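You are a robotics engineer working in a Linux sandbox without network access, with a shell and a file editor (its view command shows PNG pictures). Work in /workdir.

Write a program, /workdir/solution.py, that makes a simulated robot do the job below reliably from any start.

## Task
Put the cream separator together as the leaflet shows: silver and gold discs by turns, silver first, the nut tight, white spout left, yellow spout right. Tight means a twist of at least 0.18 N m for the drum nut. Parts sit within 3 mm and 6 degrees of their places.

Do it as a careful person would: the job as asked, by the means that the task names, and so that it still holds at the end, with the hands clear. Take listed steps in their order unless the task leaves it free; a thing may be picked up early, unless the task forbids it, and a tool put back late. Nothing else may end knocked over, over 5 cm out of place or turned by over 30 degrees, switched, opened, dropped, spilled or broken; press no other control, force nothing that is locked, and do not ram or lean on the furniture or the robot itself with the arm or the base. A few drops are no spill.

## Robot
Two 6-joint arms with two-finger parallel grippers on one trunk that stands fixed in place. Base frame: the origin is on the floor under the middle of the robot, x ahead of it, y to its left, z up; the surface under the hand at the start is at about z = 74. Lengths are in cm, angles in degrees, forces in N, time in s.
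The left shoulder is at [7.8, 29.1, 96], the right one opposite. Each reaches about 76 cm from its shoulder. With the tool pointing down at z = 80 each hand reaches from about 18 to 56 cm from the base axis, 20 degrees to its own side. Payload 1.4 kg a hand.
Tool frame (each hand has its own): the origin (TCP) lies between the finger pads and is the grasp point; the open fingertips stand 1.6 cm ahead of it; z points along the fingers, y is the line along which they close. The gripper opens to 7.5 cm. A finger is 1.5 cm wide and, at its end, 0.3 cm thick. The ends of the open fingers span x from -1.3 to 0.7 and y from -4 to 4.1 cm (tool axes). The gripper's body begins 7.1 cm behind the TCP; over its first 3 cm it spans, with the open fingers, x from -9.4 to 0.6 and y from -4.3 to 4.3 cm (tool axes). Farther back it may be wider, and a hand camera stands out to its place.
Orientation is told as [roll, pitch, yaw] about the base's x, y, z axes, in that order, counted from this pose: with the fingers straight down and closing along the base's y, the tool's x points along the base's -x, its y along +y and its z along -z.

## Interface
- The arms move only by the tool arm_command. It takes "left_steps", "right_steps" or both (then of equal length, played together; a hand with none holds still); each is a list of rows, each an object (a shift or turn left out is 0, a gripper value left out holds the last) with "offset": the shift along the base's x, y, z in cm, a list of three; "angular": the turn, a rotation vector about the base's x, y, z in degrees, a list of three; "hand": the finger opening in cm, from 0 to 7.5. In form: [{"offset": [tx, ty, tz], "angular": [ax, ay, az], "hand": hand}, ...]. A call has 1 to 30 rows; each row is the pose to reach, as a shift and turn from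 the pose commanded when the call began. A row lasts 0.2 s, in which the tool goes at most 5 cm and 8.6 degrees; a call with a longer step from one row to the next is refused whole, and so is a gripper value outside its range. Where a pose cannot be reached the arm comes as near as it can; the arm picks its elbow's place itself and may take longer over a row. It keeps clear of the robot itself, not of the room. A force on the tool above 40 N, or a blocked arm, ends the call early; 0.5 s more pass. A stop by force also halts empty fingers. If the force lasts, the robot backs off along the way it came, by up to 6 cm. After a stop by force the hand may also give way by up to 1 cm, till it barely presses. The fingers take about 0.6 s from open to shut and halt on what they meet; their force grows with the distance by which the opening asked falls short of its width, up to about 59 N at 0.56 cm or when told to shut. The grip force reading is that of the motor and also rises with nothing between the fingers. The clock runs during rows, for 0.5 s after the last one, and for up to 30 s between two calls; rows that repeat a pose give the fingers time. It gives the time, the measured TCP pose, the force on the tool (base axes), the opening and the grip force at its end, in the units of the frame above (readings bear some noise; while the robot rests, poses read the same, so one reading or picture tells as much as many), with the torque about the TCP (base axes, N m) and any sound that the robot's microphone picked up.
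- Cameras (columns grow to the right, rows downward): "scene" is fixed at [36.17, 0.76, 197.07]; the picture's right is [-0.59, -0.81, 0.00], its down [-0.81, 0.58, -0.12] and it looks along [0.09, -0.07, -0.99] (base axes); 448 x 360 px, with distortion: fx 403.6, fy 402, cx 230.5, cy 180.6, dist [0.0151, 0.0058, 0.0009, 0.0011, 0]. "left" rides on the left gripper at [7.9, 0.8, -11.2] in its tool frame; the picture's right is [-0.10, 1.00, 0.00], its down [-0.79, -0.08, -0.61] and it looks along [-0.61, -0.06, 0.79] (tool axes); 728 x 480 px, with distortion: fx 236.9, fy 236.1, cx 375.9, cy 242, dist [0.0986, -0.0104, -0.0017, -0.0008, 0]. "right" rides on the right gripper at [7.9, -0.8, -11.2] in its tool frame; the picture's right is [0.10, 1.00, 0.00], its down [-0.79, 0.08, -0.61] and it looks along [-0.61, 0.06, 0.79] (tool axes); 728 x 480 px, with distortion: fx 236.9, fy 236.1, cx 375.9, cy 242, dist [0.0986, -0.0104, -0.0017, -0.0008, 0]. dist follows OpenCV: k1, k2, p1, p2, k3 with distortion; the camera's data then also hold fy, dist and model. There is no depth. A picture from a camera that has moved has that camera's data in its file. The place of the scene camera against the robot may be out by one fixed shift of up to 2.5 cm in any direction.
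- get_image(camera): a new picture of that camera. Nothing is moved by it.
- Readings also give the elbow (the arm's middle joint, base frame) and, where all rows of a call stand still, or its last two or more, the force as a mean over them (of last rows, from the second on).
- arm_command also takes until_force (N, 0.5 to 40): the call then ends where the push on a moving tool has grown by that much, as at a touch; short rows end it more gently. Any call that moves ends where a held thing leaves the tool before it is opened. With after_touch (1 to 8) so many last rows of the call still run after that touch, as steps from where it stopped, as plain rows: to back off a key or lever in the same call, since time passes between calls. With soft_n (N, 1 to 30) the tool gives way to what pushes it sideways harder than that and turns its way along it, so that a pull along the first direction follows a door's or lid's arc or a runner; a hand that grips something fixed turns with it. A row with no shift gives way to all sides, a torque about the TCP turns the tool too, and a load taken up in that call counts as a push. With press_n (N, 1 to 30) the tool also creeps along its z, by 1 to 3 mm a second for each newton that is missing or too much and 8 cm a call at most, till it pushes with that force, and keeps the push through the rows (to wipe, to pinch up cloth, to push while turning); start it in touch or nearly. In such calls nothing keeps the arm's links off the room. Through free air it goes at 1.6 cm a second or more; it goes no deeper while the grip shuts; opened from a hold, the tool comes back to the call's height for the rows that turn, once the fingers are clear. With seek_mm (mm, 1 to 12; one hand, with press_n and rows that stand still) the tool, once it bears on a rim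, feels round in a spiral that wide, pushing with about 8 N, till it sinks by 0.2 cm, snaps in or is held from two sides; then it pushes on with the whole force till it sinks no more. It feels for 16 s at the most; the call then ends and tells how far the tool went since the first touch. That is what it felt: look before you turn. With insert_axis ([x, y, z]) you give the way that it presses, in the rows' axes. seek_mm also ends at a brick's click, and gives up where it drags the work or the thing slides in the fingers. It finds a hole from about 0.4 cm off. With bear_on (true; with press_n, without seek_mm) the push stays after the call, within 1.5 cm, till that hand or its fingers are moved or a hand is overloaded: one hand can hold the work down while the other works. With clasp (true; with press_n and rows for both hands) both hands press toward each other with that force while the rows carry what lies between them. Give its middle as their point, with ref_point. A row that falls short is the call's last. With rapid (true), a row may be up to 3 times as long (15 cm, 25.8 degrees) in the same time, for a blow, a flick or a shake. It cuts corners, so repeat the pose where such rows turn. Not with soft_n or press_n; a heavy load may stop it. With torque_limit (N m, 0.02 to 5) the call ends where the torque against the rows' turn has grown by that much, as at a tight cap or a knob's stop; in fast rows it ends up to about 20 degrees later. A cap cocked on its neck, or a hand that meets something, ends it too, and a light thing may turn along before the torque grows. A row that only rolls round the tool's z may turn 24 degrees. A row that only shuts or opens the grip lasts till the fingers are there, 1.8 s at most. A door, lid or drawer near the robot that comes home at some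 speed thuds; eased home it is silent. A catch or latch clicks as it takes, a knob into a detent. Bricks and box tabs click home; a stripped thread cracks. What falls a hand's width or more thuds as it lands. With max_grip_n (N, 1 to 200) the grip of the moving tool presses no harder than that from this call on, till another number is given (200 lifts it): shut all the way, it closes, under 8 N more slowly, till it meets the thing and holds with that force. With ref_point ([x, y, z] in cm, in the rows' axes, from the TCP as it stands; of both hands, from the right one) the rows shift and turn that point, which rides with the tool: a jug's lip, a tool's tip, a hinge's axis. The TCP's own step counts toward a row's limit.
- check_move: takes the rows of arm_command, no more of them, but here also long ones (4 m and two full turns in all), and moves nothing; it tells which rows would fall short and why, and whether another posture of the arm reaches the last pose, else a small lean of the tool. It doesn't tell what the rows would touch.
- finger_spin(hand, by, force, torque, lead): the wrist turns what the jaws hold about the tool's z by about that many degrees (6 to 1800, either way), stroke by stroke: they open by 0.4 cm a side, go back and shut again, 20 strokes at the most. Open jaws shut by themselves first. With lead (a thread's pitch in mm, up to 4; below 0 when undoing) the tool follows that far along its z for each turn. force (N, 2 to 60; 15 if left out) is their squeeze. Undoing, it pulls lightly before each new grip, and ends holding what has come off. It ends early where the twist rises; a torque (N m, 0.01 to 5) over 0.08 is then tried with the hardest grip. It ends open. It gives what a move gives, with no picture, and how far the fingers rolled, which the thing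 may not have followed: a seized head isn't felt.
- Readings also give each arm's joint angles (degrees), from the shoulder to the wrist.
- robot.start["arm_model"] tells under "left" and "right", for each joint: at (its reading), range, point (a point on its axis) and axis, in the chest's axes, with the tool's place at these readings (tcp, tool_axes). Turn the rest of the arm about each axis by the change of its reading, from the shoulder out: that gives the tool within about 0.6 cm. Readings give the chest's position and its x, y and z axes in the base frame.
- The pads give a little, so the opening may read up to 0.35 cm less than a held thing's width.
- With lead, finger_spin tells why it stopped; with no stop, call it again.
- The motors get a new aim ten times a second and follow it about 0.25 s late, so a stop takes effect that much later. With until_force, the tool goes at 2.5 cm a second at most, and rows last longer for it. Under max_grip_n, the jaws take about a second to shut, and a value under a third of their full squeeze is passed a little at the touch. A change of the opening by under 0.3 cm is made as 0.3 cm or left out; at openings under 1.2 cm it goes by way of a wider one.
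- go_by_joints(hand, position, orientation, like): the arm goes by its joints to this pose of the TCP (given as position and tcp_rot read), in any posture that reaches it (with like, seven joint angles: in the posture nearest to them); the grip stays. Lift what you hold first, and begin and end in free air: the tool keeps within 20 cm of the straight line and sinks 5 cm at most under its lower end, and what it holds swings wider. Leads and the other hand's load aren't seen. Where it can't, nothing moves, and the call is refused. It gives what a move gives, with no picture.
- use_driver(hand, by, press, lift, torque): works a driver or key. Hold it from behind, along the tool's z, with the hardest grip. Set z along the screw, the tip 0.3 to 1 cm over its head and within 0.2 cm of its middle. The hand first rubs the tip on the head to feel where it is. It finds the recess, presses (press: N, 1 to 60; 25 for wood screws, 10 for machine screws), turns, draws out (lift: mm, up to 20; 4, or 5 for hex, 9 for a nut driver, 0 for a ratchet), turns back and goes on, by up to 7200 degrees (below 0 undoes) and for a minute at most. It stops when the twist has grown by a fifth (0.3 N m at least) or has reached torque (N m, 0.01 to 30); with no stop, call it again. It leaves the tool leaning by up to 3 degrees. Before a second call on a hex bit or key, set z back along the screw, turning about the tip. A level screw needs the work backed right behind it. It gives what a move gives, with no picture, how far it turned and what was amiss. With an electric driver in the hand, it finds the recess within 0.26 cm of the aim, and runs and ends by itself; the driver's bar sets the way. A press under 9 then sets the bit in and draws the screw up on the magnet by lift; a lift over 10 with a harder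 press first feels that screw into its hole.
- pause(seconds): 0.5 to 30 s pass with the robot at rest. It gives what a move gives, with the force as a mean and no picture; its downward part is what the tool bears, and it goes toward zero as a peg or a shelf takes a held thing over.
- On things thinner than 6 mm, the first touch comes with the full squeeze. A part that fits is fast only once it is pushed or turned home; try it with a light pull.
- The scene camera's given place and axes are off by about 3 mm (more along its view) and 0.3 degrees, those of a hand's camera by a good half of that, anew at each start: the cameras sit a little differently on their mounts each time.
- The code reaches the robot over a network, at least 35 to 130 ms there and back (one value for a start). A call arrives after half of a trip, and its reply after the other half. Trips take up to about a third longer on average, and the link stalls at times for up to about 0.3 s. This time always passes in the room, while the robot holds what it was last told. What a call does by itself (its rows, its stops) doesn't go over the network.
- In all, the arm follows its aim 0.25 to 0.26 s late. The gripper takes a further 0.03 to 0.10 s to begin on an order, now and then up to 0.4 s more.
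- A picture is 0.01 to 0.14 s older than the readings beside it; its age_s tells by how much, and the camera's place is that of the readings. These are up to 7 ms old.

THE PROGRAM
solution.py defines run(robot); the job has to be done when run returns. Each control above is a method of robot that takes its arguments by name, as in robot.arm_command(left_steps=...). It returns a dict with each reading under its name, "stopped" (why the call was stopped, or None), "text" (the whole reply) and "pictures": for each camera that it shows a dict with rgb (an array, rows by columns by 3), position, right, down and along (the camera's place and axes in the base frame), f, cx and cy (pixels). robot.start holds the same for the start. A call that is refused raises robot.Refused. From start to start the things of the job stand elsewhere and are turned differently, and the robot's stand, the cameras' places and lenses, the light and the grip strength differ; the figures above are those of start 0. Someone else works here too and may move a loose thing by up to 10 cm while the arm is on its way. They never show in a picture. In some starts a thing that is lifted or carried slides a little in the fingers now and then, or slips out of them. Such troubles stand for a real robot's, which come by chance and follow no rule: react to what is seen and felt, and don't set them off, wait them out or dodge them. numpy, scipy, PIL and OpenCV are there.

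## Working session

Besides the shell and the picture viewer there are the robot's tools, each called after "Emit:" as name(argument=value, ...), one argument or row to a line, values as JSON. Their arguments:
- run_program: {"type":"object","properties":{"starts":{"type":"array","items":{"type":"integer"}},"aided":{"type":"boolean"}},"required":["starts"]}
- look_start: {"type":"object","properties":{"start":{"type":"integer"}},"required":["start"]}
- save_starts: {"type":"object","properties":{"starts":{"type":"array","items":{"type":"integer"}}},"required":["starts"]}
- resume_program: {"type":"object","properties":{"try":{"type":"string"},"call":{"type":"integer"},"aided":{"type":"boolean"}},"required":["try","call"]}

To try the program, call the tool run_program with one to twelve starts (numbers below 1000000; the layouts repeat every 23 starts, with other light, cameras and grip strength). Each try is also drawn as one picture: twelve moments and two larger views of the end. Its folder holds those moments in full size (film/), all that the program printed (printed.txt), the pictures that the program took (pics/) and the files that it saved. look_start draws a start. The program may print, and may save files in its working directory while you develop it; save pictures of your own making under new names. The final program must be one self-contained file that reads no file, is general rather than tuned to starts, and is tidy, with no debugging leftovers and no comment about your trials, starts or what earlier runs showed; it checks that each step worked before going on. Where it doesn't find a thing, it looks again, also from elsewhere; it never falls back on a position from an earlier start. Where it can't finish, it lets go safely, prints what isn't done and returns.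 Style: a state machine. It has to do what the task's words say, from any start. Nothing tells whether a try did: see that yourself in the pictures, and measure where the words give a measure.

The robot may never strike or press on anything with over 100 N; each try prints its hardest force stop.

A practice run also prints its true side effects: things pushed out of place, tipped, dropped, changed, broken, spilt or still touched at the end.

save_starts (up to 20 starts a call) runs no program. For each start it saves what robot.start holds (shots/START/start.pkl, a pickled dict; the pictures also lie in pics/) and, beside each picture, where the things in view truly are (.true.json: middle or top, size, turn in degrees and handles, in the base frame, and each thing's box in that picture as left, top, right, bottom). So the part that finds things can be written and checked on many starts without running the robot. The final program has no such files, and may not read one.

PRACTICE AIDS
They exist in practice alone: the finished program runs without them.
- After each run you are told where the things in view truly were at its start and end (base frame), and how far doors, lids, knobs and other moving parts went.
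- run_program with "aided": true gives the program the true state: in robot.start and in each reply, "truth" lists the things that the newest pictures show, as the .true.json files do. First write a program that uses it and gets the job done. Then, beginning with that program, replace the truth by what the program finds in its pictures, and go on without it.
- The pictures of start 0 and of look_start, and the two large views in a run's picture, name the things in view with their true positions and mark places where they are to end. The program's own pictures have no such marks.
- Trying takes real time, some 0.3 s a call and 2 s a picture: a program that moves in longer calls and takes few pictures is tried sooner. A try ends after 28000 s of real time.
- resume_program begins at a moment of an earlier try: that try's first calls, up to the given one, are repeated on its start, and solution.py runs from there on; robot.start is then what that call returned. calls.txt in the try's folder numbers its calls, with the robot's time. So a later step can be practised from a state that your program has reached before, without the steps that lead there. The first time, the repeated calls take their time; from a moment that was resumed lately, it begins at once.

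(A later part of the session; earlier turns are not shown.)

View /workdir/tmp/a.png

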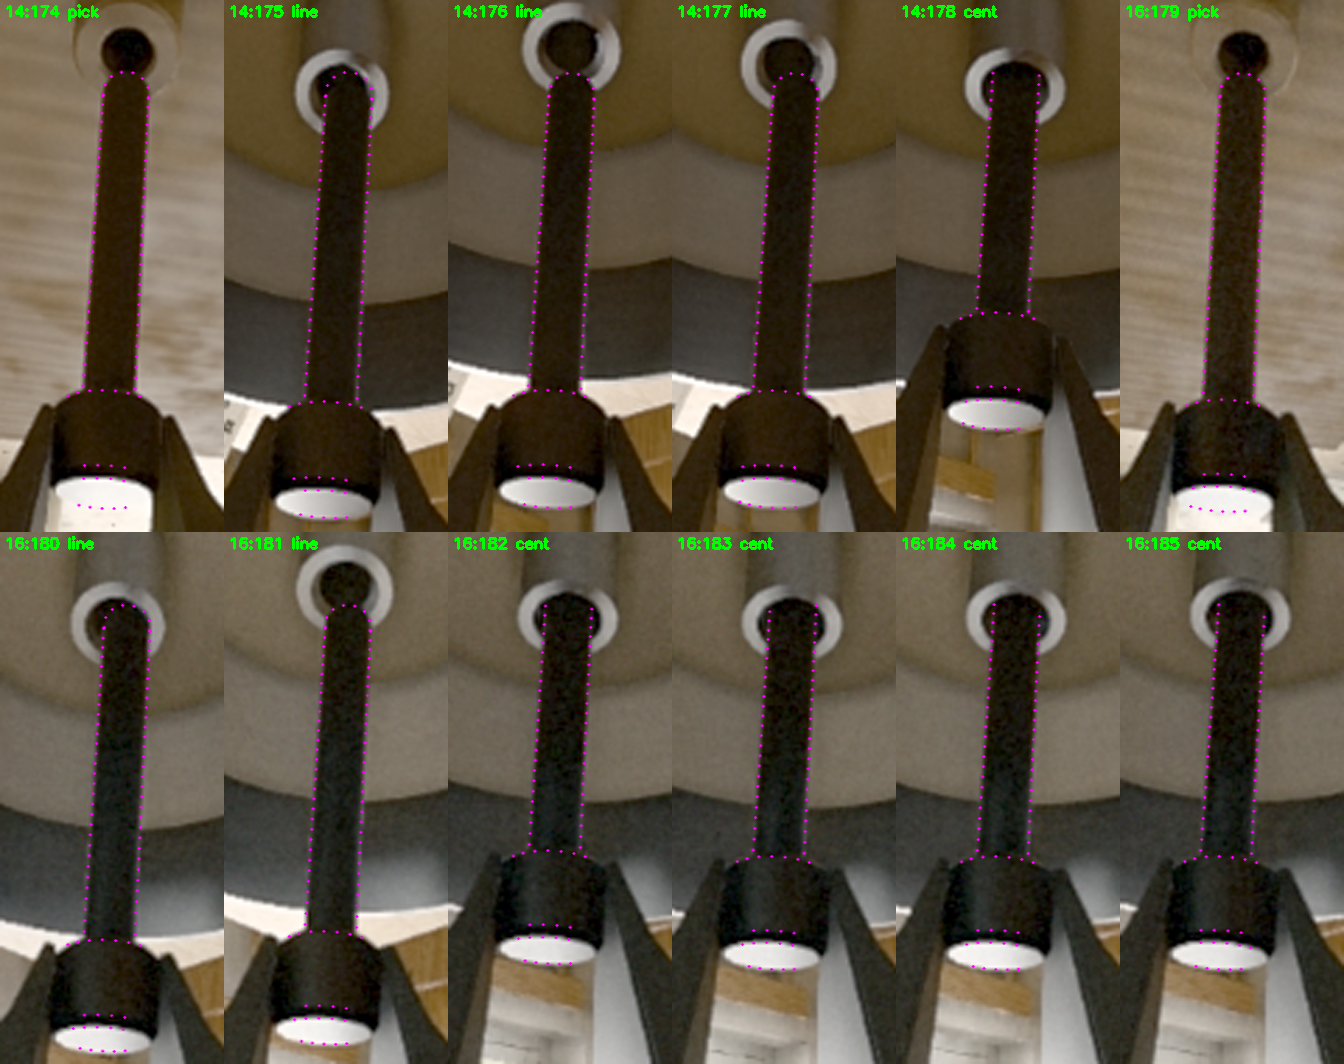

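```bash
cd /workdir; ls; wc -l src/*.py; cat src/00_head.py; cat src/20_parts.py
```

```text
__pycache__
dev
old
pics
runs
shots
solution.py
src
start0
tmp
   114 src/00_head.py
   381 src/10_vision.py
   109 src/20_parts.py
   268 src/30_arm.py
   290 src/40_survey.py
   252 src/50_plan.py
   724 src/60_job.py
  2138 total
"""Assembles the cream separator: a state machine over look, pick, place and check steps."""
import copy
import itertools
from collections import Counter, namedtuple
from contextlib import suppress
from functools import cached_property

import cv2
import numpy as np
from scipy.ndimage import map_coordinates
from scipy.spatial.transform import Rotation

UP = np.array([0.0, 0.0, 1.0])
TOOL_DOWN = np.diag([-1.0, 1.0, -1.0])


class Trouble(Exception):
    """A step did not go as planned."""


class NoWay(Trouble):
    """An arm can't get to a place; it hasn't set out."""


# ---------------------------------------------------------------- geometry

def unit(v):
    return v / np.linalg.norm(v, axis=-1, keepdims=True)


def cross(a, b):
    return np.array([a[1] * b[2] - a[2] * b[1], a[2] * b[0] - a[0] * b[2], a[0] * b[1] - a[1] * b[0]])


def turn(w):
    """Rotation matrix of a rotation vector (radians)."""
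    return cv2.Rodrigues(np.asarray(w, float))[0]


def turn_vector(R):
    return Rotation.from_matrix(R).as_rotvec()


def squared_up(axes):
    """The rotation matrix whose columns come nearest to three axes."""
    u, _, v = np.linalg.svd(np.array(axes, float).T)
    return u @ v


def spin(degrees):
    return turn(UP * np.radians(degrees))


def turn_onto(a, b):
    """The shortest rotation that takes direction a to direction b."""
    w = cross(a, b)
    s = np.linalg.norm(w)
    return np.eye(3) if s < 1e-9 else turn(w / s * np.arctan2(s, a @ b))


def heading(v):
    return np.degrees(np.arctan2(v[1], v[0]))


def level(degrees):
    return np.array([np.cos(np.radians(degrees)), np.sin(np.radians(degrees)), 0.0])


def wrap(degrees, period=360.0):
    return (degrees + period / 2) % period - period / 2


def angle_between(a, b):
    return np.degrees(np.arctan2(np.linalg.norm(cross(a, b)), a @ b))


def tool_axes(azimuth, tilt, roll=0.0):
    """The tool leaning from straight down toward an azimuth, then rolled about the fingers."""
    return Rotation.from_euler("zyz", [roll, -tilt, azimuth], degrees=True).as_matrix() @ TOOL_DOWN


class Pose:
    """A rigid placement: position p and rotation R."""

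    def __init__(self, p=(0, 0, 0), R=None):
        self.p = np.array(p, float)
        self.R = np.eye(3) if R is None else np.array(R, float)

    def __mul__(self, other):
        return Pose(self.p + self.R @ other.p, self.R @ other.R)

    def __call__(self, points):
        return np.asarray(points, float) @ self.R.T + self.p

    def inverse(self):
        return Pose(-self.R.T @ self.p, self.R.T)

    def shifted(self, d):
        return Pose(self.p + np.asarray(d, float), self.R)

    def turned(self, R, about):
        return Pose(about + R @ (self.p - about), R @ self.R)

    def toward(self, other, share):
        w = turn_vector(other.R @ self.R.T)
        return Pose(self.p + share * (other.p - self.p), turn(share * w) @ self.R)

    @property
    def axis(self):
        return self.R[:, 2]

    @property
    def yaw(self):
        return heading(self.R[:, 0])


# ---------------------------------------------------------------- the parts

TABLE, TRAY, TALLEST = 74.0, 74.8, 86.0     # heights of the table, of the boards on it, and of the tallest loose part
WORK_AREA = ((26.0, 82.0), (-72.0, 62.0))

# Colours are ranges of log(red / green), log(blue / green) and log(brightness).
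SILVER = ((-0.25, 0.18), (-0.3, 0.25), (-1.1, 2))
GREY = ((-0.3, 0.35), (-0.5, 0.35), (-2.6, 2))
GOLD = ((0.0, 0.55), (-9, -0.7), (-2, 2))
BRASS = ((0.0, 0.65), (-9, -0.5), (-2.2, 2))
BLUE = ((-9, -0.25), (0.2, 9), (-2.2, 2))
GREEN = ((-9, -0.12), (-0.9, 0.05), (-2.2, 2))
RED = ((0.6, 9), (-9, 0.2), (-1.4, 2))
MAROON = ((0.5, 9), (-9, 0.2), (-3.5, -0.7))
BLACK = ((-0.6, 0.6), (-1.5, 0.6), (-9, -1.3))


def spout(top):
    """The lines and the rod of a level trough that points along x."""
    lines = [((5.9, y, top), (13.4, y, top), 1.0) for y in (-1.1, -0.85, 0.85, 1.1)]
    lines += [((5.9, y, top - 1.6), (13.4, y, top - 1.6), 0.3) for y in (-1.1, 1.1)]
    return dict(lines=lines, rods=[((7.0, 0, top - 0.8), (12.8, 0, top - 0.8), 1.3, 0)])


def label_lines():
    """The border of the label on the stand, which faces away from the crank."""
    low, high = ([r * level(180 + a) + z * UP for a in np.linspace(-34.5, 34.5, 7)] for r, z in ((5.07, 3.85), (4.82, 6.4)))
    border = low + high[::-1] + low[:1]
    return [(a, b, 2.0 if a[2] != b[2] else 0.5) for a, b in zip(border, border[1:])]


def foot_marks():
    return [(spin(a) @ (2.55, y, 0.97), spin(a) @ (3.35, y, 0.97), 2.0) for a in (0, 90, 180, 270) for y in (-0.1, 0.1)]


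DISC = [(0.84, 1.4, .7), (1.2, 1.4, 0), (2.6, 0, 0), (2.8, 0, 1), (2.8, 0.24, .5), (1.28, 1.7, 1), (0.84, 1.7, 1)]
SHAPES = {
    "stand": Shape([(0, 0, 0), (7.5, 0.15, .7), (7.5, 0.97, .7), (7.0, 1.5, .5), (5.24, 1.5, .2), (4.64, 8.05, .1), (5.38, 9.2, .3),
                    (5.38, 11.52, .7), (5.2, 11.8, .3), (5.0, 11.8, 1), (5.0, 9.95, .2), (0, 9.95, 0)], MAROON, label_lines(),
                   [((4.9, 0, 6), (8.4, 0, 6), 0.55, 1), ((8.6, 0, 6), (8.6, -6.3, 6), 0.55, 0.5),
                    ((9.0, -6.3, 6), (13.4, -6.3, 6), 0.8, 1)]),
    "foot": Shape([(0, 0, 0), (3.42, 0.1, .5), (3.42, 0.97, 1), (2.46, 0.97, .7), (1.28, 2.13, .5), (0.81, 2.13, .3),
                   (0.81, 8.0, .5), (0.61, 8.15, 0), (0.61, 9.5, .3), (0.48, 9.7, 1), (0, 9.7, 0)], GREY, foot_marks(), period=90.0),
    "silver": Shape(DISC, SILVER),
    "gold": Shape(DISC, GOLD),
    "neck": Shape([(0.82, 1.4, 0), (1.1, 1.3, 0), (2.6, 0, 0), (2.86, 0.03, 1), (1.25, 1.5, .3), (1.25, 2.8, 1), (0.82, 2.8, 1)], BLUE),
    "hood": Shape([(0.84, 6.2, 0), (3.05, 4.3, 0), (3.05, 0, 0), (3.29, 0, .5), (3.29, 4.5, 1), (1.79, 6.0, .5),
                   (1.79, 7.2, 1), (0.84, 7.2, 1)], GREY),
    "nut": Shape([(0.62, 0, 0), (1.48, 0, .5), (1.48, 1.4, 1), (0.62, 1.4, 1)], BRASS),
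    "white": Shape([(3.69, 0.8, .7), (5.55, 0.8, 0), (5.55, 0, 0), (5.85, 0, 1), (5.85, 5.6, 1), (5.57, 5.6, 1),
                    (5.57, 1.1, .3), (4.0, 1.1, 0), (4.0, 2.6, .7), (3.69, 2.6, .7)], GREY, **spout(2.3)),
    "yellow": Shape([(2.48, 0.7, .7), (5.1, 0.7, 0), (5.1, 0, 0), (5.45, 0, 0), (5.45, 0.7, 0), (5.85, 0.7, 1), (5.85, 4.6, 1),
                     (5.63, 4.6, 1), (5.63, 0.95, .3), (2.48, 0.95, 1)], GOLD, **spout(2.4)),
    "chamber": Shape([(0, 0.7, 0), (5.1, 0.7, 0), (5.1, 0, 0), (5.45, 0, 0), (5.45, 0.7, 0), (5.85, 0.7, 1), (5.85, 4.0, 1),
                      (5.6, 4.0, 1), (5.6, 0.96, .3), (3.12, 0.96, .2), (3.12, 1.77, .7), (2.92, 1.77, .7), (2.92, 0.96, .3),
                      (0, 0.96, 0)], GREEN),
    "float": Shape([(0, 0, 0), (2.6, 0.18, 1), (2.6, 0.98, .7), (2.42, 1.22, .5), (0.81, 1.22, .2), (0.81, 2.5, .4),
                    (0.6, 2.7, .5), (0, 2.7, 0)], RED),
    "bowl": Shape([(0, 0.7, 0), (5.1, 0.7, 0), (5.1, 0, 0), (5.45, 0, 0), (5.45, 0.7, 0), (5.8, 0.7, .3), (7.99, 4.0, .7),
                   (7.99, 8.5, 1), (7.69, 8.5, 1), (7.69, 4.0, .5), (5.53, 1.0, .3), (1.2, 1.0, 0), (1.2, 3.41, 1), (0.87, 3.41, 1),
                   (0.87, 1.0, 0), (0, 1.0, 0)], GREY),
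    "plug": Shape([(0, 0, 0), (0.58, 0.02, 3), (0.58, 8.97, 0), (1.19, 8.97, 1), (1.19, 10.6, .3), (1.0, 10.8, 1), (0, 10.8, 0)], BLACK),
}
COUNTS = dict.fromkeys(SHAPES, 1) | {"silver": 5, "gold": 4}
REST = dict.fromkeys(SHAPES, TRAY) | {"stand": TABLE, "silver": TRAY + 1.3, "gold": TRAY + 1.3}
WEIGHTS = {"foot": 1.6, "hood": 1.7, "white": 0.9, "yellow": 0.9, "chamber": 0.9, "bowl": 3.4}    # N
PEG = Shape([(0, -1.3, 0), (0.8, -1.3, 0), (0.8, 1.6, 0), (0, 1.6, 0)])
BOARD = Shape([(0, 0, 0), (15, 0, 0), (15, TRAY - TABLE, 0), (0, TRAY - TABLE, 0)])
HOLDERS = {"silver": PEG, "gold": PEG, "plug": Shape([(0, -0.3, 0), (1.4, -0.3, 0), (1.4, 1.8, 0), (0, 1.8, 0)])}

# How a part is pinched: the pinch's distance from the axis, the height of the fingertips, the height at which the
# fingers are centred on it, the width between the pads, the opening on the way there, and the squeeze.
Pinch = namedtuple("Pinch", "offset tip level width opening force")
PINCHES = {
    "stand": Pinch(5.19, 10.35, 11.7, 0.45, 3.0, 200),
    "foot": Pinch(0, 5.0, 6.5, 1.6, 4.5, 200),
    "silver": Pinch(0, -0.6, 0.2, 5.6, 7.5, 25),
    "gold": Pinch(0, -0.6, 0.2, 5.6, 7.5, 25),
    "neck": Pinch(0, 1.7, 2.5, 2.45, 5.0, 30),
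    "hood": Pinch(0, 1.8, 3.2, 6.6, 7.5, 40),
    "nut": Pinch(0, 0.35, 1.0, 2.95, 4.8, 40),
    "white": Pinch(5.71, 3.4, 5.4, 0.35, 2.4, 200),
    "yellow": Pinch(5.74, 2.4, 4.4, 0.35, 2.6, 200),
    "chamber": Pinch(5.74, 1.9, 3.9, 0.35, 2.6, 200),
    "float": Pinch(0, 1.5, 2.2, 1.6, 4.0, 30),
    "bowl": Pinch(7.85, 5.6, 8.2, 0.35, 3.0, 200),
    "plug": Pinch(0, 8.8, 9.9, 2.4, 5.0, 200),
}

# The leaflet's steps. Heights are over the table: where the part sits, and below which it is threaded on or in. The bases
# are the parts that it is lined up with. The turn is from the crank's direction. A part may be let go a drop over its
# seat, or twisted clockwise before it is let go. One with play in its seat is centred by eye. It has to look right from
# so many places.
Step = namedtuple("Step", "kind seat entry bases turn drop twist play looks", defaults=((), None, 0, 0, False, 1))
STEPS = [Step("foot", 10.0, 11.8, ("stand",), turn=0)]
STEPS += [Step(("silver", "gold")[i % 2], 11.05 + 0.4 * i, 19.7, ("stand", "foot"), drop=1.2) for i in range(9)]
STEPS += [Step("neck", 14.65, 19.7, ("stand", "foot")),
          Step("hood", 11.0, 19.7, ("stand", "foot", "neck")),
          Step("nut", 19.2, 19.7, ("hood", "foot"), twist=50),
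          Step("white", 11.0, 19.7, ("stand", "hood", "nut"), turn=90, play=True, looks=2),
          Step("yellow", 15.9, 19.7, ("stand", "hood", "nut", "white"), turn=-90, play=True, looks=2),
          Step("chamber", 19.8, 20.5, ("stand", "white", "yellow"), play=True),
          Step("float", 20.8, 23.8, ("yellow", "chamber"), play=True),
          Step("bowl", 23.1, 23.8, ("white", "yellow", "chamber"), play=True),
          Step("plug", 24.05, 26.5, ("bowl",), play=True, looks=2)]
NUT_SEAT = 18.2         # where the nut is when it is screwed down
NUT_TORQUE = 0.38       # N m beyond what the wrist reads while the nut turns freely
```

```bash
cd /workdir; cat src/60_job.py
```

```text
# ---------------------------------------------------------------- the job

# Where each hand first looks from: the TCP, and the tool's lean, its swing from straight outward and its roll.
SURVEY = {
    "left": [((32, -6, 93), 5, 0, 60), ((42, -1, 93), 10, 30, 60), ((45, 11, 93), 5, -10, 90), ((50, 30, 93), 0, 20, 70),
             ((45, 29, 93), 0, 0, 50), ((32, 18, 93), 5, 10, 20), ((34, 29, 93), 0, 30, -20), ((42, 30, 93), -5, 30, -50),
             ((52, -5, 94), 25, 10, -120), ((51, 11, 93), 5, 0, -110), ((52, 42, 93), 10, 20, -120), ((47, 37, 93), -5, -40, -70)],
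    "right": [((34, -50, 94), 0, 10, 20), ((35, -43, 95), 5, 30, -10), ((52, -50, 94), 20, -30, -40), ((57, -28, 94), 15, 0, -100),
              ((55, -39, 94), 10, -40, -70), ((55, -31, 94), 5, 0, -110), ((51, -21, 93), 0, -30, -80), ((55, -49, 95), 35, -20, 100),
              ((57, -58, 96), 30, 0, 110), ((50, -60, 94), 15, 20, 90), ((54, -39, 93), 5, 20, 90), ((49, -15, 93), 10, 10, 40)],
}
PATIENCE = 8        # how many troubles one step may bring before the job is given up


def aside(kind):
    """The step of setting a part down on a free place. A disc is let go before the fingertips under it touch."""
    return Step(kind, 0, LIFT, drop=0.9 * (PINCHES[kind].tip < 0))


def proud(shape, pose, seat):
    """How far the highest side of a part's base stands over its seat."""
    return pose.p[2] - seat + min(shape.radius, 5.5) * np.hypot(*pose.axis[:2])


class Job:
    """The state machine. Each state is a method that returns the next one."""

    def __init__(self, robot):
        self.robot = robot
        self.arms = self.left, self.right = Arm(robot, "left"), Arm(robot, "right")
        self.arm = None             # the arm that is out; the other one is parked
        self.loose = []             # the parts on the table
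        self.stack = []             # the stand and the parts on it
        self.holders = []           # the pegs that the parts came on
        self.spots = []             # flat places where parts have stood
        self.lost = []              # parts that are no longer where they were
        self.floor = None           # where the stand can be
        self.strokes = 0            # how often the stand was pulled
        self.plan = None            # the arm, the part and the grip of the next pick
        self.step = None            # where the part is to go, over ...
        self.axis = None            # ... this pose of the stand or of a spot,
        self.turn = 0               # ... turned by so much
        self.misses = 0             # how often the part in the hand has missed its seat
        self.trim = np.zeros(3)     # how far beside the axis the hand aims
        self.twists = []            # the wrist's torque after each stroke in which the nut turned freely
        self.tight = False
        self.troubles = Counter()   # by the height of the stack
        self.state = self.survey

    def run(self):
        while self.state:
            try:
                self.state = self.state()
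            except (Trouble, self.robot.Refused) as trouble:
                print(f"{self.state.__name__}: {trouble}")
                self.troubles[len(self.stack)] += 1
                self.state = self.recover if self.troubles[len(self.stack)] < PATIENCE + 6 else self.report

    # ---- getting about

    @property
    def stand(self):
        return self.stack[0]

    def things(self, *without):
        return [t for t in self.loose + self.stack if t not in without]

    def bodies(self, *without):
        return [t.body for t in self.things(*without)] + self.holders

    def travel(self, arm, goal, hold=2):
        """Takes an arm to some readings; the other one makes room first."""
        if goal is None:
            raise NoWay(f"the {arm.hand} arm can't reach its goal")
        if self.arm not in (arm, None):
            self.park(self.arm)
        self.arm = arm
        if arm.adrift:
            arm.take_up()
        height = TALLEST + 3 if self.lost or not self.stack else 0
        stopped = arm.follow(plan_way(arm, goal, self.bodies(), height), 2.2 if arm.load else 3.0, hold=hold)
        if stopped:
            raise Trouble(f"the {arm.hand} arm was stopped on its way: {stopped}")

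    def park(self, arm):
        self.arm = arm
        self.travel(arm, arm.joints(Pose((28, 44 * arm.side, 103), tool_axes(32 * arm.side, 10))), 0)
        self.arm = None

    def withdraw(self, arm):
        """Draws the open fingers back from what they held, the clearest way that the arm can go."""
        tool, bodies, options = arm.pose, self.bodies(), []
        inward = -level(arm.outward(tool.p))
        for way in (-tool.axis, UP, unit(UP + inward), unit(UP + 2 * inward)):
            goals = [arm.solve(tool.shifted(far * way), 2.5) for far in (1.5, 3, 5)]
            if all(q is not None for q in goals):
                options.append((min(0.2, *(gap(arm.balls(q), bodies) for q in goals)) - 0.01 * len(options), way))
        if options:
            arm.move(tool.shifted(5 * max(options, key=lambda option: option[0])[1]), 1.2, hold=2)

    # ---- looking

    def view_of(self, arm, thing, **how):
        """A picture of a thing from a good place."""
        points = thing.pose(thing.shape.landmarks)
        self.travel(arm, plan_vantage(arm, points, self.bodies(), 13 + 1.3 * thing.shape.extent, **how), 3)
        return arm.look()

    def overview(self, arm):
        """Pictures of an arm's side of the table, from other places after each trouble."""
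        count = sum(self.troubles.values())
        for place, tilt, swing, roll in SURVEY[arm.hand]:
            place = place + min(count, 1) * (3 * level(140 * count) + UP)
            goal = arm.solve(Pose(place, tool_axes(arm.outward(place) + swing, tilt + 5 * (count % 3), roll)))
            if goal is not None and gap(arm.balls(goal), self.bodies()) > 3:
                with suppress(NoWay):
                    self.travel(arm, goal, 3)
                    yield arm.look()

    def nearest_arm(self, thing):
        return min(self.arms, key=lambda arm: np.linalg.norm(thing.pose.p - arm.points[0]))

    def relocate(self, thing, pose):
        """Notes a thing's new pose; the stand takes along what is on it."""
        change = pose * thing.pose.inverse()
        for part in self.stack if thing is self.stand else [thing]:
            part.pose = change * part.pose

    def measure(self, arm, thing, doubt, reach):
        """Measures a thing's place and turn anew from two sides. Returns whether it showed."""
        fits = []
        for swing in (-35, 35):
            with suppress(NoWay):
                fit = refit(self.view_of(arm, thing, swing=swing, rise=35), thing, self.things(), doubt, reach)
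                fits += [fit] if fit else []
        if fits:
            seen = Thing(thing.kind, fuse(fits))
            if thing.shape.lines:
                find_turn([(fit.view, Pose(fit.pose.p, seen.pose.R)) for fit in fits], seen, self.things(thing))
                seen.pose = fuse([Fit(fit.view, [(thing.shape, Pose())], Pose(fit.pose.p, seen.pose.R), spread(0.3, 0.2, 0.3, 3),
                                      fit.hiders, True) for fit in fits])
            self.relocate(thing, seen.pose)
        return bool(fits)

    def lose(self, thing, why):
        """Notes that a thing has to be looked for."""
        self.loose = [t for t in self.loose if t is not thing]
        self.stack = [t for t in self.stack if t is not thing or t.kind == "stand"]
        self.lost += [thing] * (thing not in self.lost)
        return Trouble(f"the {thing.kind} {why}")

    def sight_load(self, view):
        """Measures how the part sits in the hand."""
        arm, thing = view.arm, view.arm.load
        thing.pose = arm.pose * arm.hold
        pose = arm.holds() and held_pose(view, thing, self.stack)
        if not pose:
            raise Trouble(f"the {thing.kind} doesn't show in the hand")
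        note('  in hand', (arm.pose.inverse() * pose).p - arm.hold.p, np.degrees(turn_vector((arm.pose.inverse() * pose).R @ arm.hold.R.T)), 'o %.2f' % arm.opening, level=1)
        thing.pose, arm.hold = pose, arm.pose.inverse() * pose

    def sight_stack(self, view, kinds, hiders=(), reach=0.0):
        """Where the stand is by the look of some parts of the stack, or None. The stack's parts are shifted there."""
        back = self.stand.pose.inverse()
        seen = [t for t in self.stack if t.kind in kinds]
        hiders = [t.body for t in self.stack if t not in seen] + list(hiders)
        guesses = [self.stand.pose]
        for thing in seen if reach else ():
            others = hiders + [t.body for t in seen if t is not thing]
            guesses.append(self.stand.pose.shifted(align(view, *thing.body, reach, 0.5, others)[0].p - thing.pose.p))
        fit = max((Fit(view, [(t.shape, back * t.pose) for t in seen], guess, spread(0.5, 0.2, 0.3), hiders) for guess in guesses),
                  key=lambda f: f.match)
        note('  stack', fit.pose.p - self.stand.pose.p, 'lean %.1f m %.2f w %.0f' % (angle_between(UP, fit.pose.axis), fit.match, fit.weight), np.sqrt(np.diag(fit.doubt))[:3], level=1)
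        if fit.match < 0.4:
            return None
        middle = seen[-1].pose(seen[-1].shape.middle)
        for thing in self.stack:
            thing.pose = thing.pose.shifted(((fit.pose * back)(middle) - middle) * [1, 1, 0])
        return fit.pose

    def sight_top(self, view, step):
        """The fit of the stack's newest part in a picture, and its pose from the stand."""
        thing = self.stack[-1]
        axis = self.sight_stack(view, step.bases) or self.stand.pose
        guess, hiders = axis * self.stand.pose.inverse() * thing.pose, [t.body for t in self.stack[:-1]]
        fit = best_fit(view, thing.shape, turned_about(thing.shape, guess), spread(0.1, 0.4, 2, 4), hiders)
        if fit.match < 0.6:
            askew = best_fit(view, thing.shape, [guess], spread(0.5, 0.8, 8, 4), hiders, WIDE_BLURS)
            fit = askew if askew.match > fit.match + 0.08 else fit
        return fit, axis.inverse() * fit.pose

    # ---- states: finding the parts

    def survey(self):
        """Looks over the table, finds the parts and calibrates the arms on them."""
        views = []
        self.park(self.right)
        for arm in self.arms:
            if arm.opening < 7.3:
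                arm.grip(7.5)
            views += self.overview(arm)
            arm.find_fingers([view for view in views if view.arm is arm])
        things = work_out(self.arms, views)
        self.stack = [t for t in things if t.kind == "stand"]
        self.loose = [t for t in things if t.kind != "stand"]
        if not self.stack:
            self.loose = []
            raise Trouble("the stand wasn't found")
        self.holders = [(HOLDERS[t.kind], Pose([*t.pose.p[:2], REST[t.kind]])) for t in self.loose if t.kind in HOLDERS]
        self.spots = [t.home for t in things if t.home and t.shape.radius > 2.8]
        self.floor = Floor(views, self.stand)
        note('found', len(things), [(t.kind, t.pose.p.round(1).tolist(), round(angle_between(UP, t.pose.axis))) for t in things], level=1)
        return self.choose

    def search(self):
        """Looks for a part that is missing: round where it last was, then all over the table."""
        thing, views = self.lost[0], []
        known = self.loose if thing is self.stand else self.things()
        nearby = [(middle - 16, middle + 16) for middle in thing.pose.p[:2]]
        for pictures, area in ((self.views_round(thing), nearby), (itertools.chain(*map(self.overview, self.arms)), WORK_AREA)):
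            views += pictures
            for found in find(views, thing.kind, known, resting_poses(thing.kind), area):
                note('refound', found.kind, found.pose.p, found.pose.axis, 'from', thing.pose.p)
                self.lost.remove(thing)
                if thing is not self.stand:
                    self.loose.append(thing)
                self.relocate(thing, Pose(found.pose.p, turn_onto(thing.pose.axis, found.pose.axis) @ thing.pose.R))
                if not self.measure(self.nearest_arm(thing), thing, spread(0.5, 0.5, 2), 0.8):
                    raise self.lose(thing, "doesn't show from nearby")
                return self.choose
        self.lost.append(self.lost.pop(0))
        raise Trouble(f"the {thing.kind} wasn't found")

    def views_round(self, thing):
        """Pictures of the table round the place where a thing last was."""
        if thing.pose.p.any():
            arm = self.nearest_arm(thing)
            for way in range(0, 360, 90):
                middle = thing.pose.p + 6 * level(way + 30 * sum(self.troubles.values()))
                points = np.array([(*(middle + 8 * level(a))[:2], TRAY) for a in range(0, 360, 30)])
                with suppress(NoWay):
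                    self.travel(arm, plan_vantage(arm, points, self.bodies(), 25, (-40, 40)[way // 180], 60, TALLEST), 3)
                    yield arm.look()

    def choose(self):
        """Decides what comes next, and how the part is to be gripped."""
        if self.troubles[len(self.stack)] >= PATIENCE or len(self.stack) > len(STEPS):
            return self.finish
        if self.lost:
            return self.search
        if not self.stack:
            return self.survey
        if self.floor:
            return self.move_stand
        if self.stack[-1].kind == "nut" and not self.tight:
            return self.reach_nut
        step = STEPS[len(self.stack) - 1]
        parts = [t for t in self.loose if t.kind == step.kind]
        if not parts:
            self.lost.append(Thing(step.kind, Pose()))
            return self.search
        if any(self.plan_shift(*shut_in) for shut_in in self.shut_in_by(step)):
            return self.pick
        self.step, self.axis = step, self.stand.pose
        self.plan = self.plan_pick(parts, step, self.axis, self.bodies)
        if self.plan or any(self.plan_shift(thing, step, []) for thing in parts):
            return self.pick
        raise self.lose(parts[0], "can't be gripped where it was seen")

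    def plan_pick(self, parts, step, axis, bodies_without):
        """The arm, the part and the grip with which to do a step, or None."""
        for arm, thing in sorted(itertools.product(self.arms, parts), key=lambda p: np.linalg.norm(p[1].pose.p - p[0].points[0])):
            grip = plan_grip(arm, thing, step, axis, bodies_without(thing))
            if grip:
                return arm, thing, grip
        return None

    def shut_in_by(self, step):
        """The parts near the stand that no hand could take after a step, each with its step and the bodies to come."""
        for later in STEPS[len(self.stack):] if SHAPES[step.kind].radius > 5 else ():
            coming = [(SHAPES[s.kind], self.stand.pose * Pose(UP * s.seat, spin(s.turn or 0)))
                      for s in STEPS[len(self.stack) - 1:STEPS.index(later)] if s.kind != "float"]
< truncated lines 285-416 >
...   if step.bases:
            self.axis = self.stand.pose
        setting = plan_setting(arm, step, arm.hold, self.axis, self.bodies())
        if not setting:
            raise Trouble(f"the {step.kind} can't be set down as it is held")
        self.turn, self.trim = setting[1], np.zeros(3)
        self.travel(arm, arm.solve(self.tool_for(step.entry + HOVER), 2.5))
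        arm.take_up()
        return self.line_up

    def sight(self, reach=0.0):
        """The pose of the part in the hand from the stack's axis, by one picture."""
        view = self.arm.look()
        self.sight_load(view)
        hiders = [self.arm.load.body]
        axis = self.sight_stack(view, self.step.bases, hiders, reach) or self.sight_stack(view, self.step.bases, hiders, 3.0)
        if not axis:
            raise self.lose(self.stand, "isn't where it was")
        self.axis = axis
        return axis.inverse() * self.arm.load.pose

    def aim(self, height, reach=0.0):
        """Corrects the hand until the part is seen on the stack's axis."""
        for attempt in range(4):
            seen = self.sight(0.0 if attempt else reach)
            note('  lined', seen.p - UP * height, 'lean', angle_between(UP, seen.axis), level=1)
            self.arm.settle(self.tool_for(height), point=self.arm.hold.p)
            if np.hypot(*seen.p[:2]) < 0.3 and angle_between(UP, seen.axis) < 2.5:
                return

    def line_up(self):
        """Lines the part up over the stack; after misses, a little to one side."""
        if self.misses > 4:
            raise Trouble(f"the {self.step.kind} doesn't go onto its seat")
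        self.trim = 0.08 * max(self.misses, 2) * (self.misses > (0 if self.step.twist else 1)) * level(140 * self.misses)
        if self.step.bases:
            self.aim(self.step.entry + HOVER, 0.7)
        else:
            self.arm.settle(self.tool_for(self.step.entry + HOVER), point=self.arm.hold.p)
        return self.start_thread if self.step.twist else self.lower

    def descend(self, height, end, stride):
        """Lowers the part between two heights till it bears on something. Returns the height that it got to."""
        arm, reached = self.arm, height
        for height in np.linspace(height, end, int(np.ceil((height - end) / stride)) + 1)[1:]:
            arm.move(self.tool_for(height), 0.5)
            reached = (self.axis.inverse() * arm.pose)(arm.hold.p)[2]
            note('  low %.2f' % height, (self.axis.inverse() * arm.pose)(arm.hold.p), arm.force, level=1)
            if arm.force[2] > 6 - WEIGHTS.get(self.step.kind, 0) / 2 or reached - height > 0.8:
                break
        return reached

    def lower(self):
        """Lowers the part onto its seat, and makes sure that it hasn't caught on the way."""
        step = self.step
        height, near = step.entry + HOVER, step.seat + (step.drop or 1.5)
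        if step.drop or step.bases and height > near + 2:
            height = self.descend(height, near, 1.2)
            if height > near + 0.6:
                return self.missed
            if step.drop:
                return self.let_go
            self.aim(near)
        reached = self.descend(height, step.seat + (SLACK if step.play else -0.7), 0.45)
        note('  felt %.2f' % (reached - step.seat), level=1)
        return self.centre if step.bases else self.let_go if reached < 0.9 else self.missed

    def centre(self):
        """Looks whether the part is down; one with play is first brought to the middle of its seat."""
        arm, step = self.arm, self.step
        for tries_left in reversed(range(4 if step.play else 1)):
            seen = self.sight()
            high, lean = proud(arm.load.shape, seen, step.seat), angle_between(UP, seen.axis)
            note('lowered', step.kind, seen.p - UP * step.seat, 'proud %.2f lean %.1f' % (high, lean), arm.force, level=1)
            if not tries_left or high > 1 or high < 0.35 and np.hypot(*seen.p[:2]) < 0.12 and lean < 1.5:
                break
            if tries_left < 3:
                self.trim -= 0.7 * seen.p * [1, 1, 0]
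            arm.move(self.tool_for(step.seat + SLACK), 0.5, hold=1)
        return self.let_go if high < 0.45 and lean < 3 + 3 * (not step.play) else self.missed

    def missed(self):
        """Raises a part that has caught on a rim, to try again."""
        note('MISSED', self.step.kind, self.misses)
        self.misses += 1
        self.lift(self.arm)
        return self.line_up

    def start_thread(self):
        """Feels the nut onto the spindle and gives it its first twist."""
        arm, step = self.arm, self.step
        arm.move(self.tool_for(step.entry + 0.2), 0.5)
        sunk = arm.seek()
        felt = (self.axis.inverse() * arm.pose)(arm.hold.p)
        note('  seek', sunk, felt, level=1)
        if not (0.3 < sunk < 0.9 and felt[2] < step.seat + 0.35 or felt[2] < step.seat + 0.05):
            return self.missed
        self.turn -= step.twist
        self.trim = felt * [1, 1, 0]
        arm.move(self.tool_for(felt[2] - 0.1), 1.0)
        return self.let_go

    def let_go(self):
        """Opens the fingers and draws the hand back."""
        arm, thing, step = self.arm, self.arm.load, self.step
        arm.follow([arm.q])
        thing.pose = (self.stand.pose if step.bases else self.axis) * Pose(UP * step.seat, spin(self.turn))
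        arm.load = None
        (self.stack if step.bases else self.loose).append(thing)
        arm.grip(min(PINCHES[thing.kind].width + 1.2, 7.5))
        self.withdraw(arm)
        return self.check if step.bases else self.choose

    def check(self):
        """Looks whether the part sits where it belongs, from up to three places; if it doesn't, it is taken again."""
        arm, thing, step = self.arm, self.stack[-1], self.step
        good, bad = [], []
        for swing in (None, -30, 30):
            with suppress(NoWay):
                fit, seen = self.sight_top(arm.look() if swing is None else self.view_of(arm, thing, swing=swing), step)
                off = 0 if step.turn is None else wrap(seen.yaw - step.turn, thing.shape.period)
                note('placed', thing.kind, seen.p - UP * step.seat, 'lean %.1f off %.1f m %.2f w %.0f' % (angle_between(UP, seen.axis), off, fit.match, fit.weight), level=1)
                sits = proud(thing.shape, seen, step.seat) < 0.4 and np.hypot(*seen.p[:2]) < 0.45 and angle_between(UP, seen.axis) < 5
                if fit.match > 0.45:
                    (good if sits and abs(off) < (3.5 if step.turn else 12) else bad).append(seen)
            if len(good) >= step.looks:
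                break
        if len(good) >= step.looks or good and not bad:
            shift = np.mean([seen.p for seen in good], 0) * [0.8, 0.8, 0] * step.play
            thing.pose = self.stand.pose * Pose(shift + UP * step.seat, spin(good[-1].yaw))
            return self.choose
        if not bad:
            raise self.lose(thing, "doesn't show on the stack")
        thing.pose = self.stand.pose * bad[-1]
        self.loose.append(self.stack.pop())
        raise Trouble(f"the {thing.kind} doesn't sit right")

    # ---- states: screwing the nut down

    def nut_tool(self, azimuth, over=0.0):
        """The tool's pose for a grip on the nut."""
        arm, tilt, _ = self.plan
        return self.axis * Pose(UP * (self.nut_height + over)) * grip_pose(PINCHES["nut"], azimuth, tilt, 1)

    @property
    def nut_height(self):
        return self.stack[-1].pose.p[2] - self.stand.pose.p[2]

    def sight_nut(self, reach=0.0):
        """Measures where the spindle is, and how far down the nut is on it."""
        view, nut = self.arm.look(), self.stack[-1]
        self.axis = self.sight_stack(view, ("hood",), reach=reach)
        if not self.axis:
            raise self.lose(self.stand, "isn't where it was")
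        guess = self.axis * self.stand.pose.inverse() * nut.pose
        fit = Fit(view, [(nut.shape, Pose())], guess, spread(0.04, 0.3, 0.5), [t.body for t in self.stack[:-1]])
        if fit.match > 0.45:
            nut.pose = self.stand.pose * Pose(UP * max(self.axis.inverse()(fit.pose.p)[2], NUT_SEAT))
        note('  nut', self.axis.inverse()(fit.pose.p), fit.match, level=1)

    def reach_nut(self):
        """Brings the open fingers of the hand that can turn it best round the nut."""
        self.axis = self.stand.pose
        self.plan = plan_turning(self.arms, self.axis, self.bodies(self.stack[-1]))
        if not self.plan:
            raise Trouble("no hand can turn the nut")
        arm, tilt, azimuths = self.plan
        note('turning', arm.hand, tilt, azimuths[0], azimuths[-1], level=1)
        self.travel(arm, arm.solve(self.nut_tool(azimuths[0], 2.5), 2.5))
        arm.take_up()
        arm.grip(PINCHES["nut"].opening)
        self.sight_nut(0.8)
        arm.settle(self.nut_tool(azimuths[0], 1.6))
        return self.run_down

    def sweep(self, azimuths):
        """Turns the hand about the spindle."""
        tools = [self.nut_tool(azimuth) for azimuth in azimuths]
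        stopped = self.arm.follow([q for a, b in zip([self.arm.pose] + tools, tools) for q in self.arm.line(b, a)[-1:]], 4.0, hold=1)
        if stopped:
            raise Trouble(f"the hand was stopped at the nut: {stopped}")

    def grip_nut(self, force):
        arm, _, azimuths = self.plan
        self.sight_nut()
        arm.settle(self.nut_tool(azimuths[0]))
        arm.grip(0, force)
        if abs(arm.opening - PINCHES["nut"].width + 0.05) > 0.3:
            raise Trouble(f"the fingers shut to {arm.opening:.1f} cm on the nut")

    def loose_nut(self):
        """Lets the nut go, and takes the hand back for the next stroke."""
        arm, _, azimuths = self.plan
        arm.follow([arm.q])
        arm.grip(PINCHES["nut"].opening)
        self.sweep([a for a in azimuths[::-1] if wrap(a - (self.axis.inverse() * arm.pose).yaw + 180) > 0] or azimuths[:1])

    def run_down(self):
        """One stroke with a light grip, which slides on the nut once it bears on the hood."""
        arm, _, azimuths = self.plan
        if len(self.twists) * (azimuths[0] - azimuths[-1]) > 12 * 360:
            raise self.lose(self.stack[-1], "doesn't run down its thread")
        self.grip_nut(22)
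        self.sweep(azimuths[1:])
        twist = arm.torque[2]
        note('  stroke', len(self.twists), 'T %.2f h %.2f' % (twist, self.nut_height), arm.force, arm.opening, level=1)
        bears = len(self.twists) > 1 and twist > np.median(self.twists) + 0.12
        self.twists.append(twist)
        self.loose_nut()
        return self.tighten if bears or self.nut_height < NUT_SEAT + 0.03 else self.run_down

    def tighten(self):
        """One stroke in small steps with the hardest grip, till the twist is well over what is asked."""
        arm, _, azimuths = self.plan
        self.grip_nut(200)
        azimuth, twist = azimuths[0], 0.0
        while azimuth > azimuths[-1] and twist < NUT_TORQUE:
            azimuth -= 2 if twist > 0.1 else 5
            self.sweep([azimuth])
            twist = arm.torque[2] - np.median(self.twists)
            note('  tighten', azimuth, twist, arm.force, arm.opening, level=1)
        self.loose_nut()
        if twist < NUT_TORQUE:
            return self.run_down
        self.sight_nut()
        if self.nut_height > NUT_SEAT + 0.3:
            raise Trouble("the nut is stiff before it is down")
        note('tight', len(self.twists), 'strokes, free %.2f, twist %.2f, h %.2f' % (np.median(self.twists), twist, self.nut_height))
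        self.tight = True
        self.withdraw(arm)
        return self.choose

    # ---- states: troubles and the end

    def recover(self):
        """After a trouble: sees to what the hand still holds, or else opens it and gets it clear."""
        arm, count = self.arm, self.troubles[len(self.stack)]
        if arm and arm.holds():
            if count < 3 and self.step.bases and self.misses < 5 and not self.lost:
                return self.try_again
            return self.put_aside if count < PATIENCE + 2 else self.set_down
        if arm and arm.load:
            arm.load.pose = arm.pose * arm.hold
            self.lost.append(arm.load)
            arm.load = None
        if arm:
            arm.follow([arm.q])
            arm.grip(min(arm.opening + 1.5, 7.5))
            if gap(arm.balls(arm.q), self.bodies()) < 2.5:
                self.withdraw(arm)
        return self.choose

    def try_again(self):
        """Raises the part in the hand well clear, and looks how it is held before it is brought anew."""
        arm = self.arm
        self.lift(arm)
        with suppress(NoWay):
            arm.move(arm.pose.shifted(3 * UP), hold=2)
        self.sight_load(arm.look())
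        return self.carry

    def put_aside(self):
        """Takes the part in the hand back to where it was found, or to a free place, to be gripped anew."""
        arm, thing = self.arm, self.arm.load
        self.lift(arm)
        self.step = aside(thing.kind)
        for self.axis in self.places_for(thing):
            if plan_setting(arm, self.step, arm.hold, self.axis, self.bodies()):
                self.misses = 0
                return self.carry
        return self.set_down

    def places_for(self, thing):
        """Where the part in the hand may be put down, the best first."""
        free = thing.home and not any(t.overlaps(thing.shape, thing.home) for t in self.things())
        return [thing.home] * bool(free) + self.free_spots(thing)

    def set_down(self):
        """Takes the part over a free place at the lean at which it is held, lowers it till it touches, and lets it go."""
        arm, thing = self.arm, self.arm.load
        for spot, swing in itertools.product(self.places_for(thing), (0, -30, 30, -60, 60)):
            tool = arm.pose.turned(spin(arm.outward(spot.p) - arm.outward(arm.pose.p) + swing), arm.pose.p)
            skin = placed(thing.shape.balls, tool * arm.hold)
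            tool = tool.shifted(spot.p - [*skin[:, :2].mean(0), skin[:, 2].min()])
            if ease(arm, [tool, tool.shifted((LIFT + 1) * UP)], arm.opening, []):
                with suppress(NoWay):
                    self.travel(arm, arm.solve(tool.shifted((LIFT + 1) * UP)))
                    break
        height = placed(thing.shape.balls, arm.pose * arm.hold)[:, 2].min() - TABLE
        arm.glide(arm.pose.shifted(-(height + 0.5) * UP), 0.5, until_force=7)
        thing.pose, arm.load = arm.pose * arm.hold, None
        self.lost.append(thing)
        return self.recover

    def finish(self):
        """Takes the hands clear."""
        if self.arm:
            self.park(self.arm)
        return self.report

    def report(self):
        """Says what isn't done."""
        left = [step.kind for step in STEPS[max(len(self.stack) - 1, 0):]] + ["tightening the nut"] * (not self.tight)
        print("Not done: " + ", ".join(left) if left else "The cream separator is put together.")
        return None


def run(robot):
    Job(robot).run()
```

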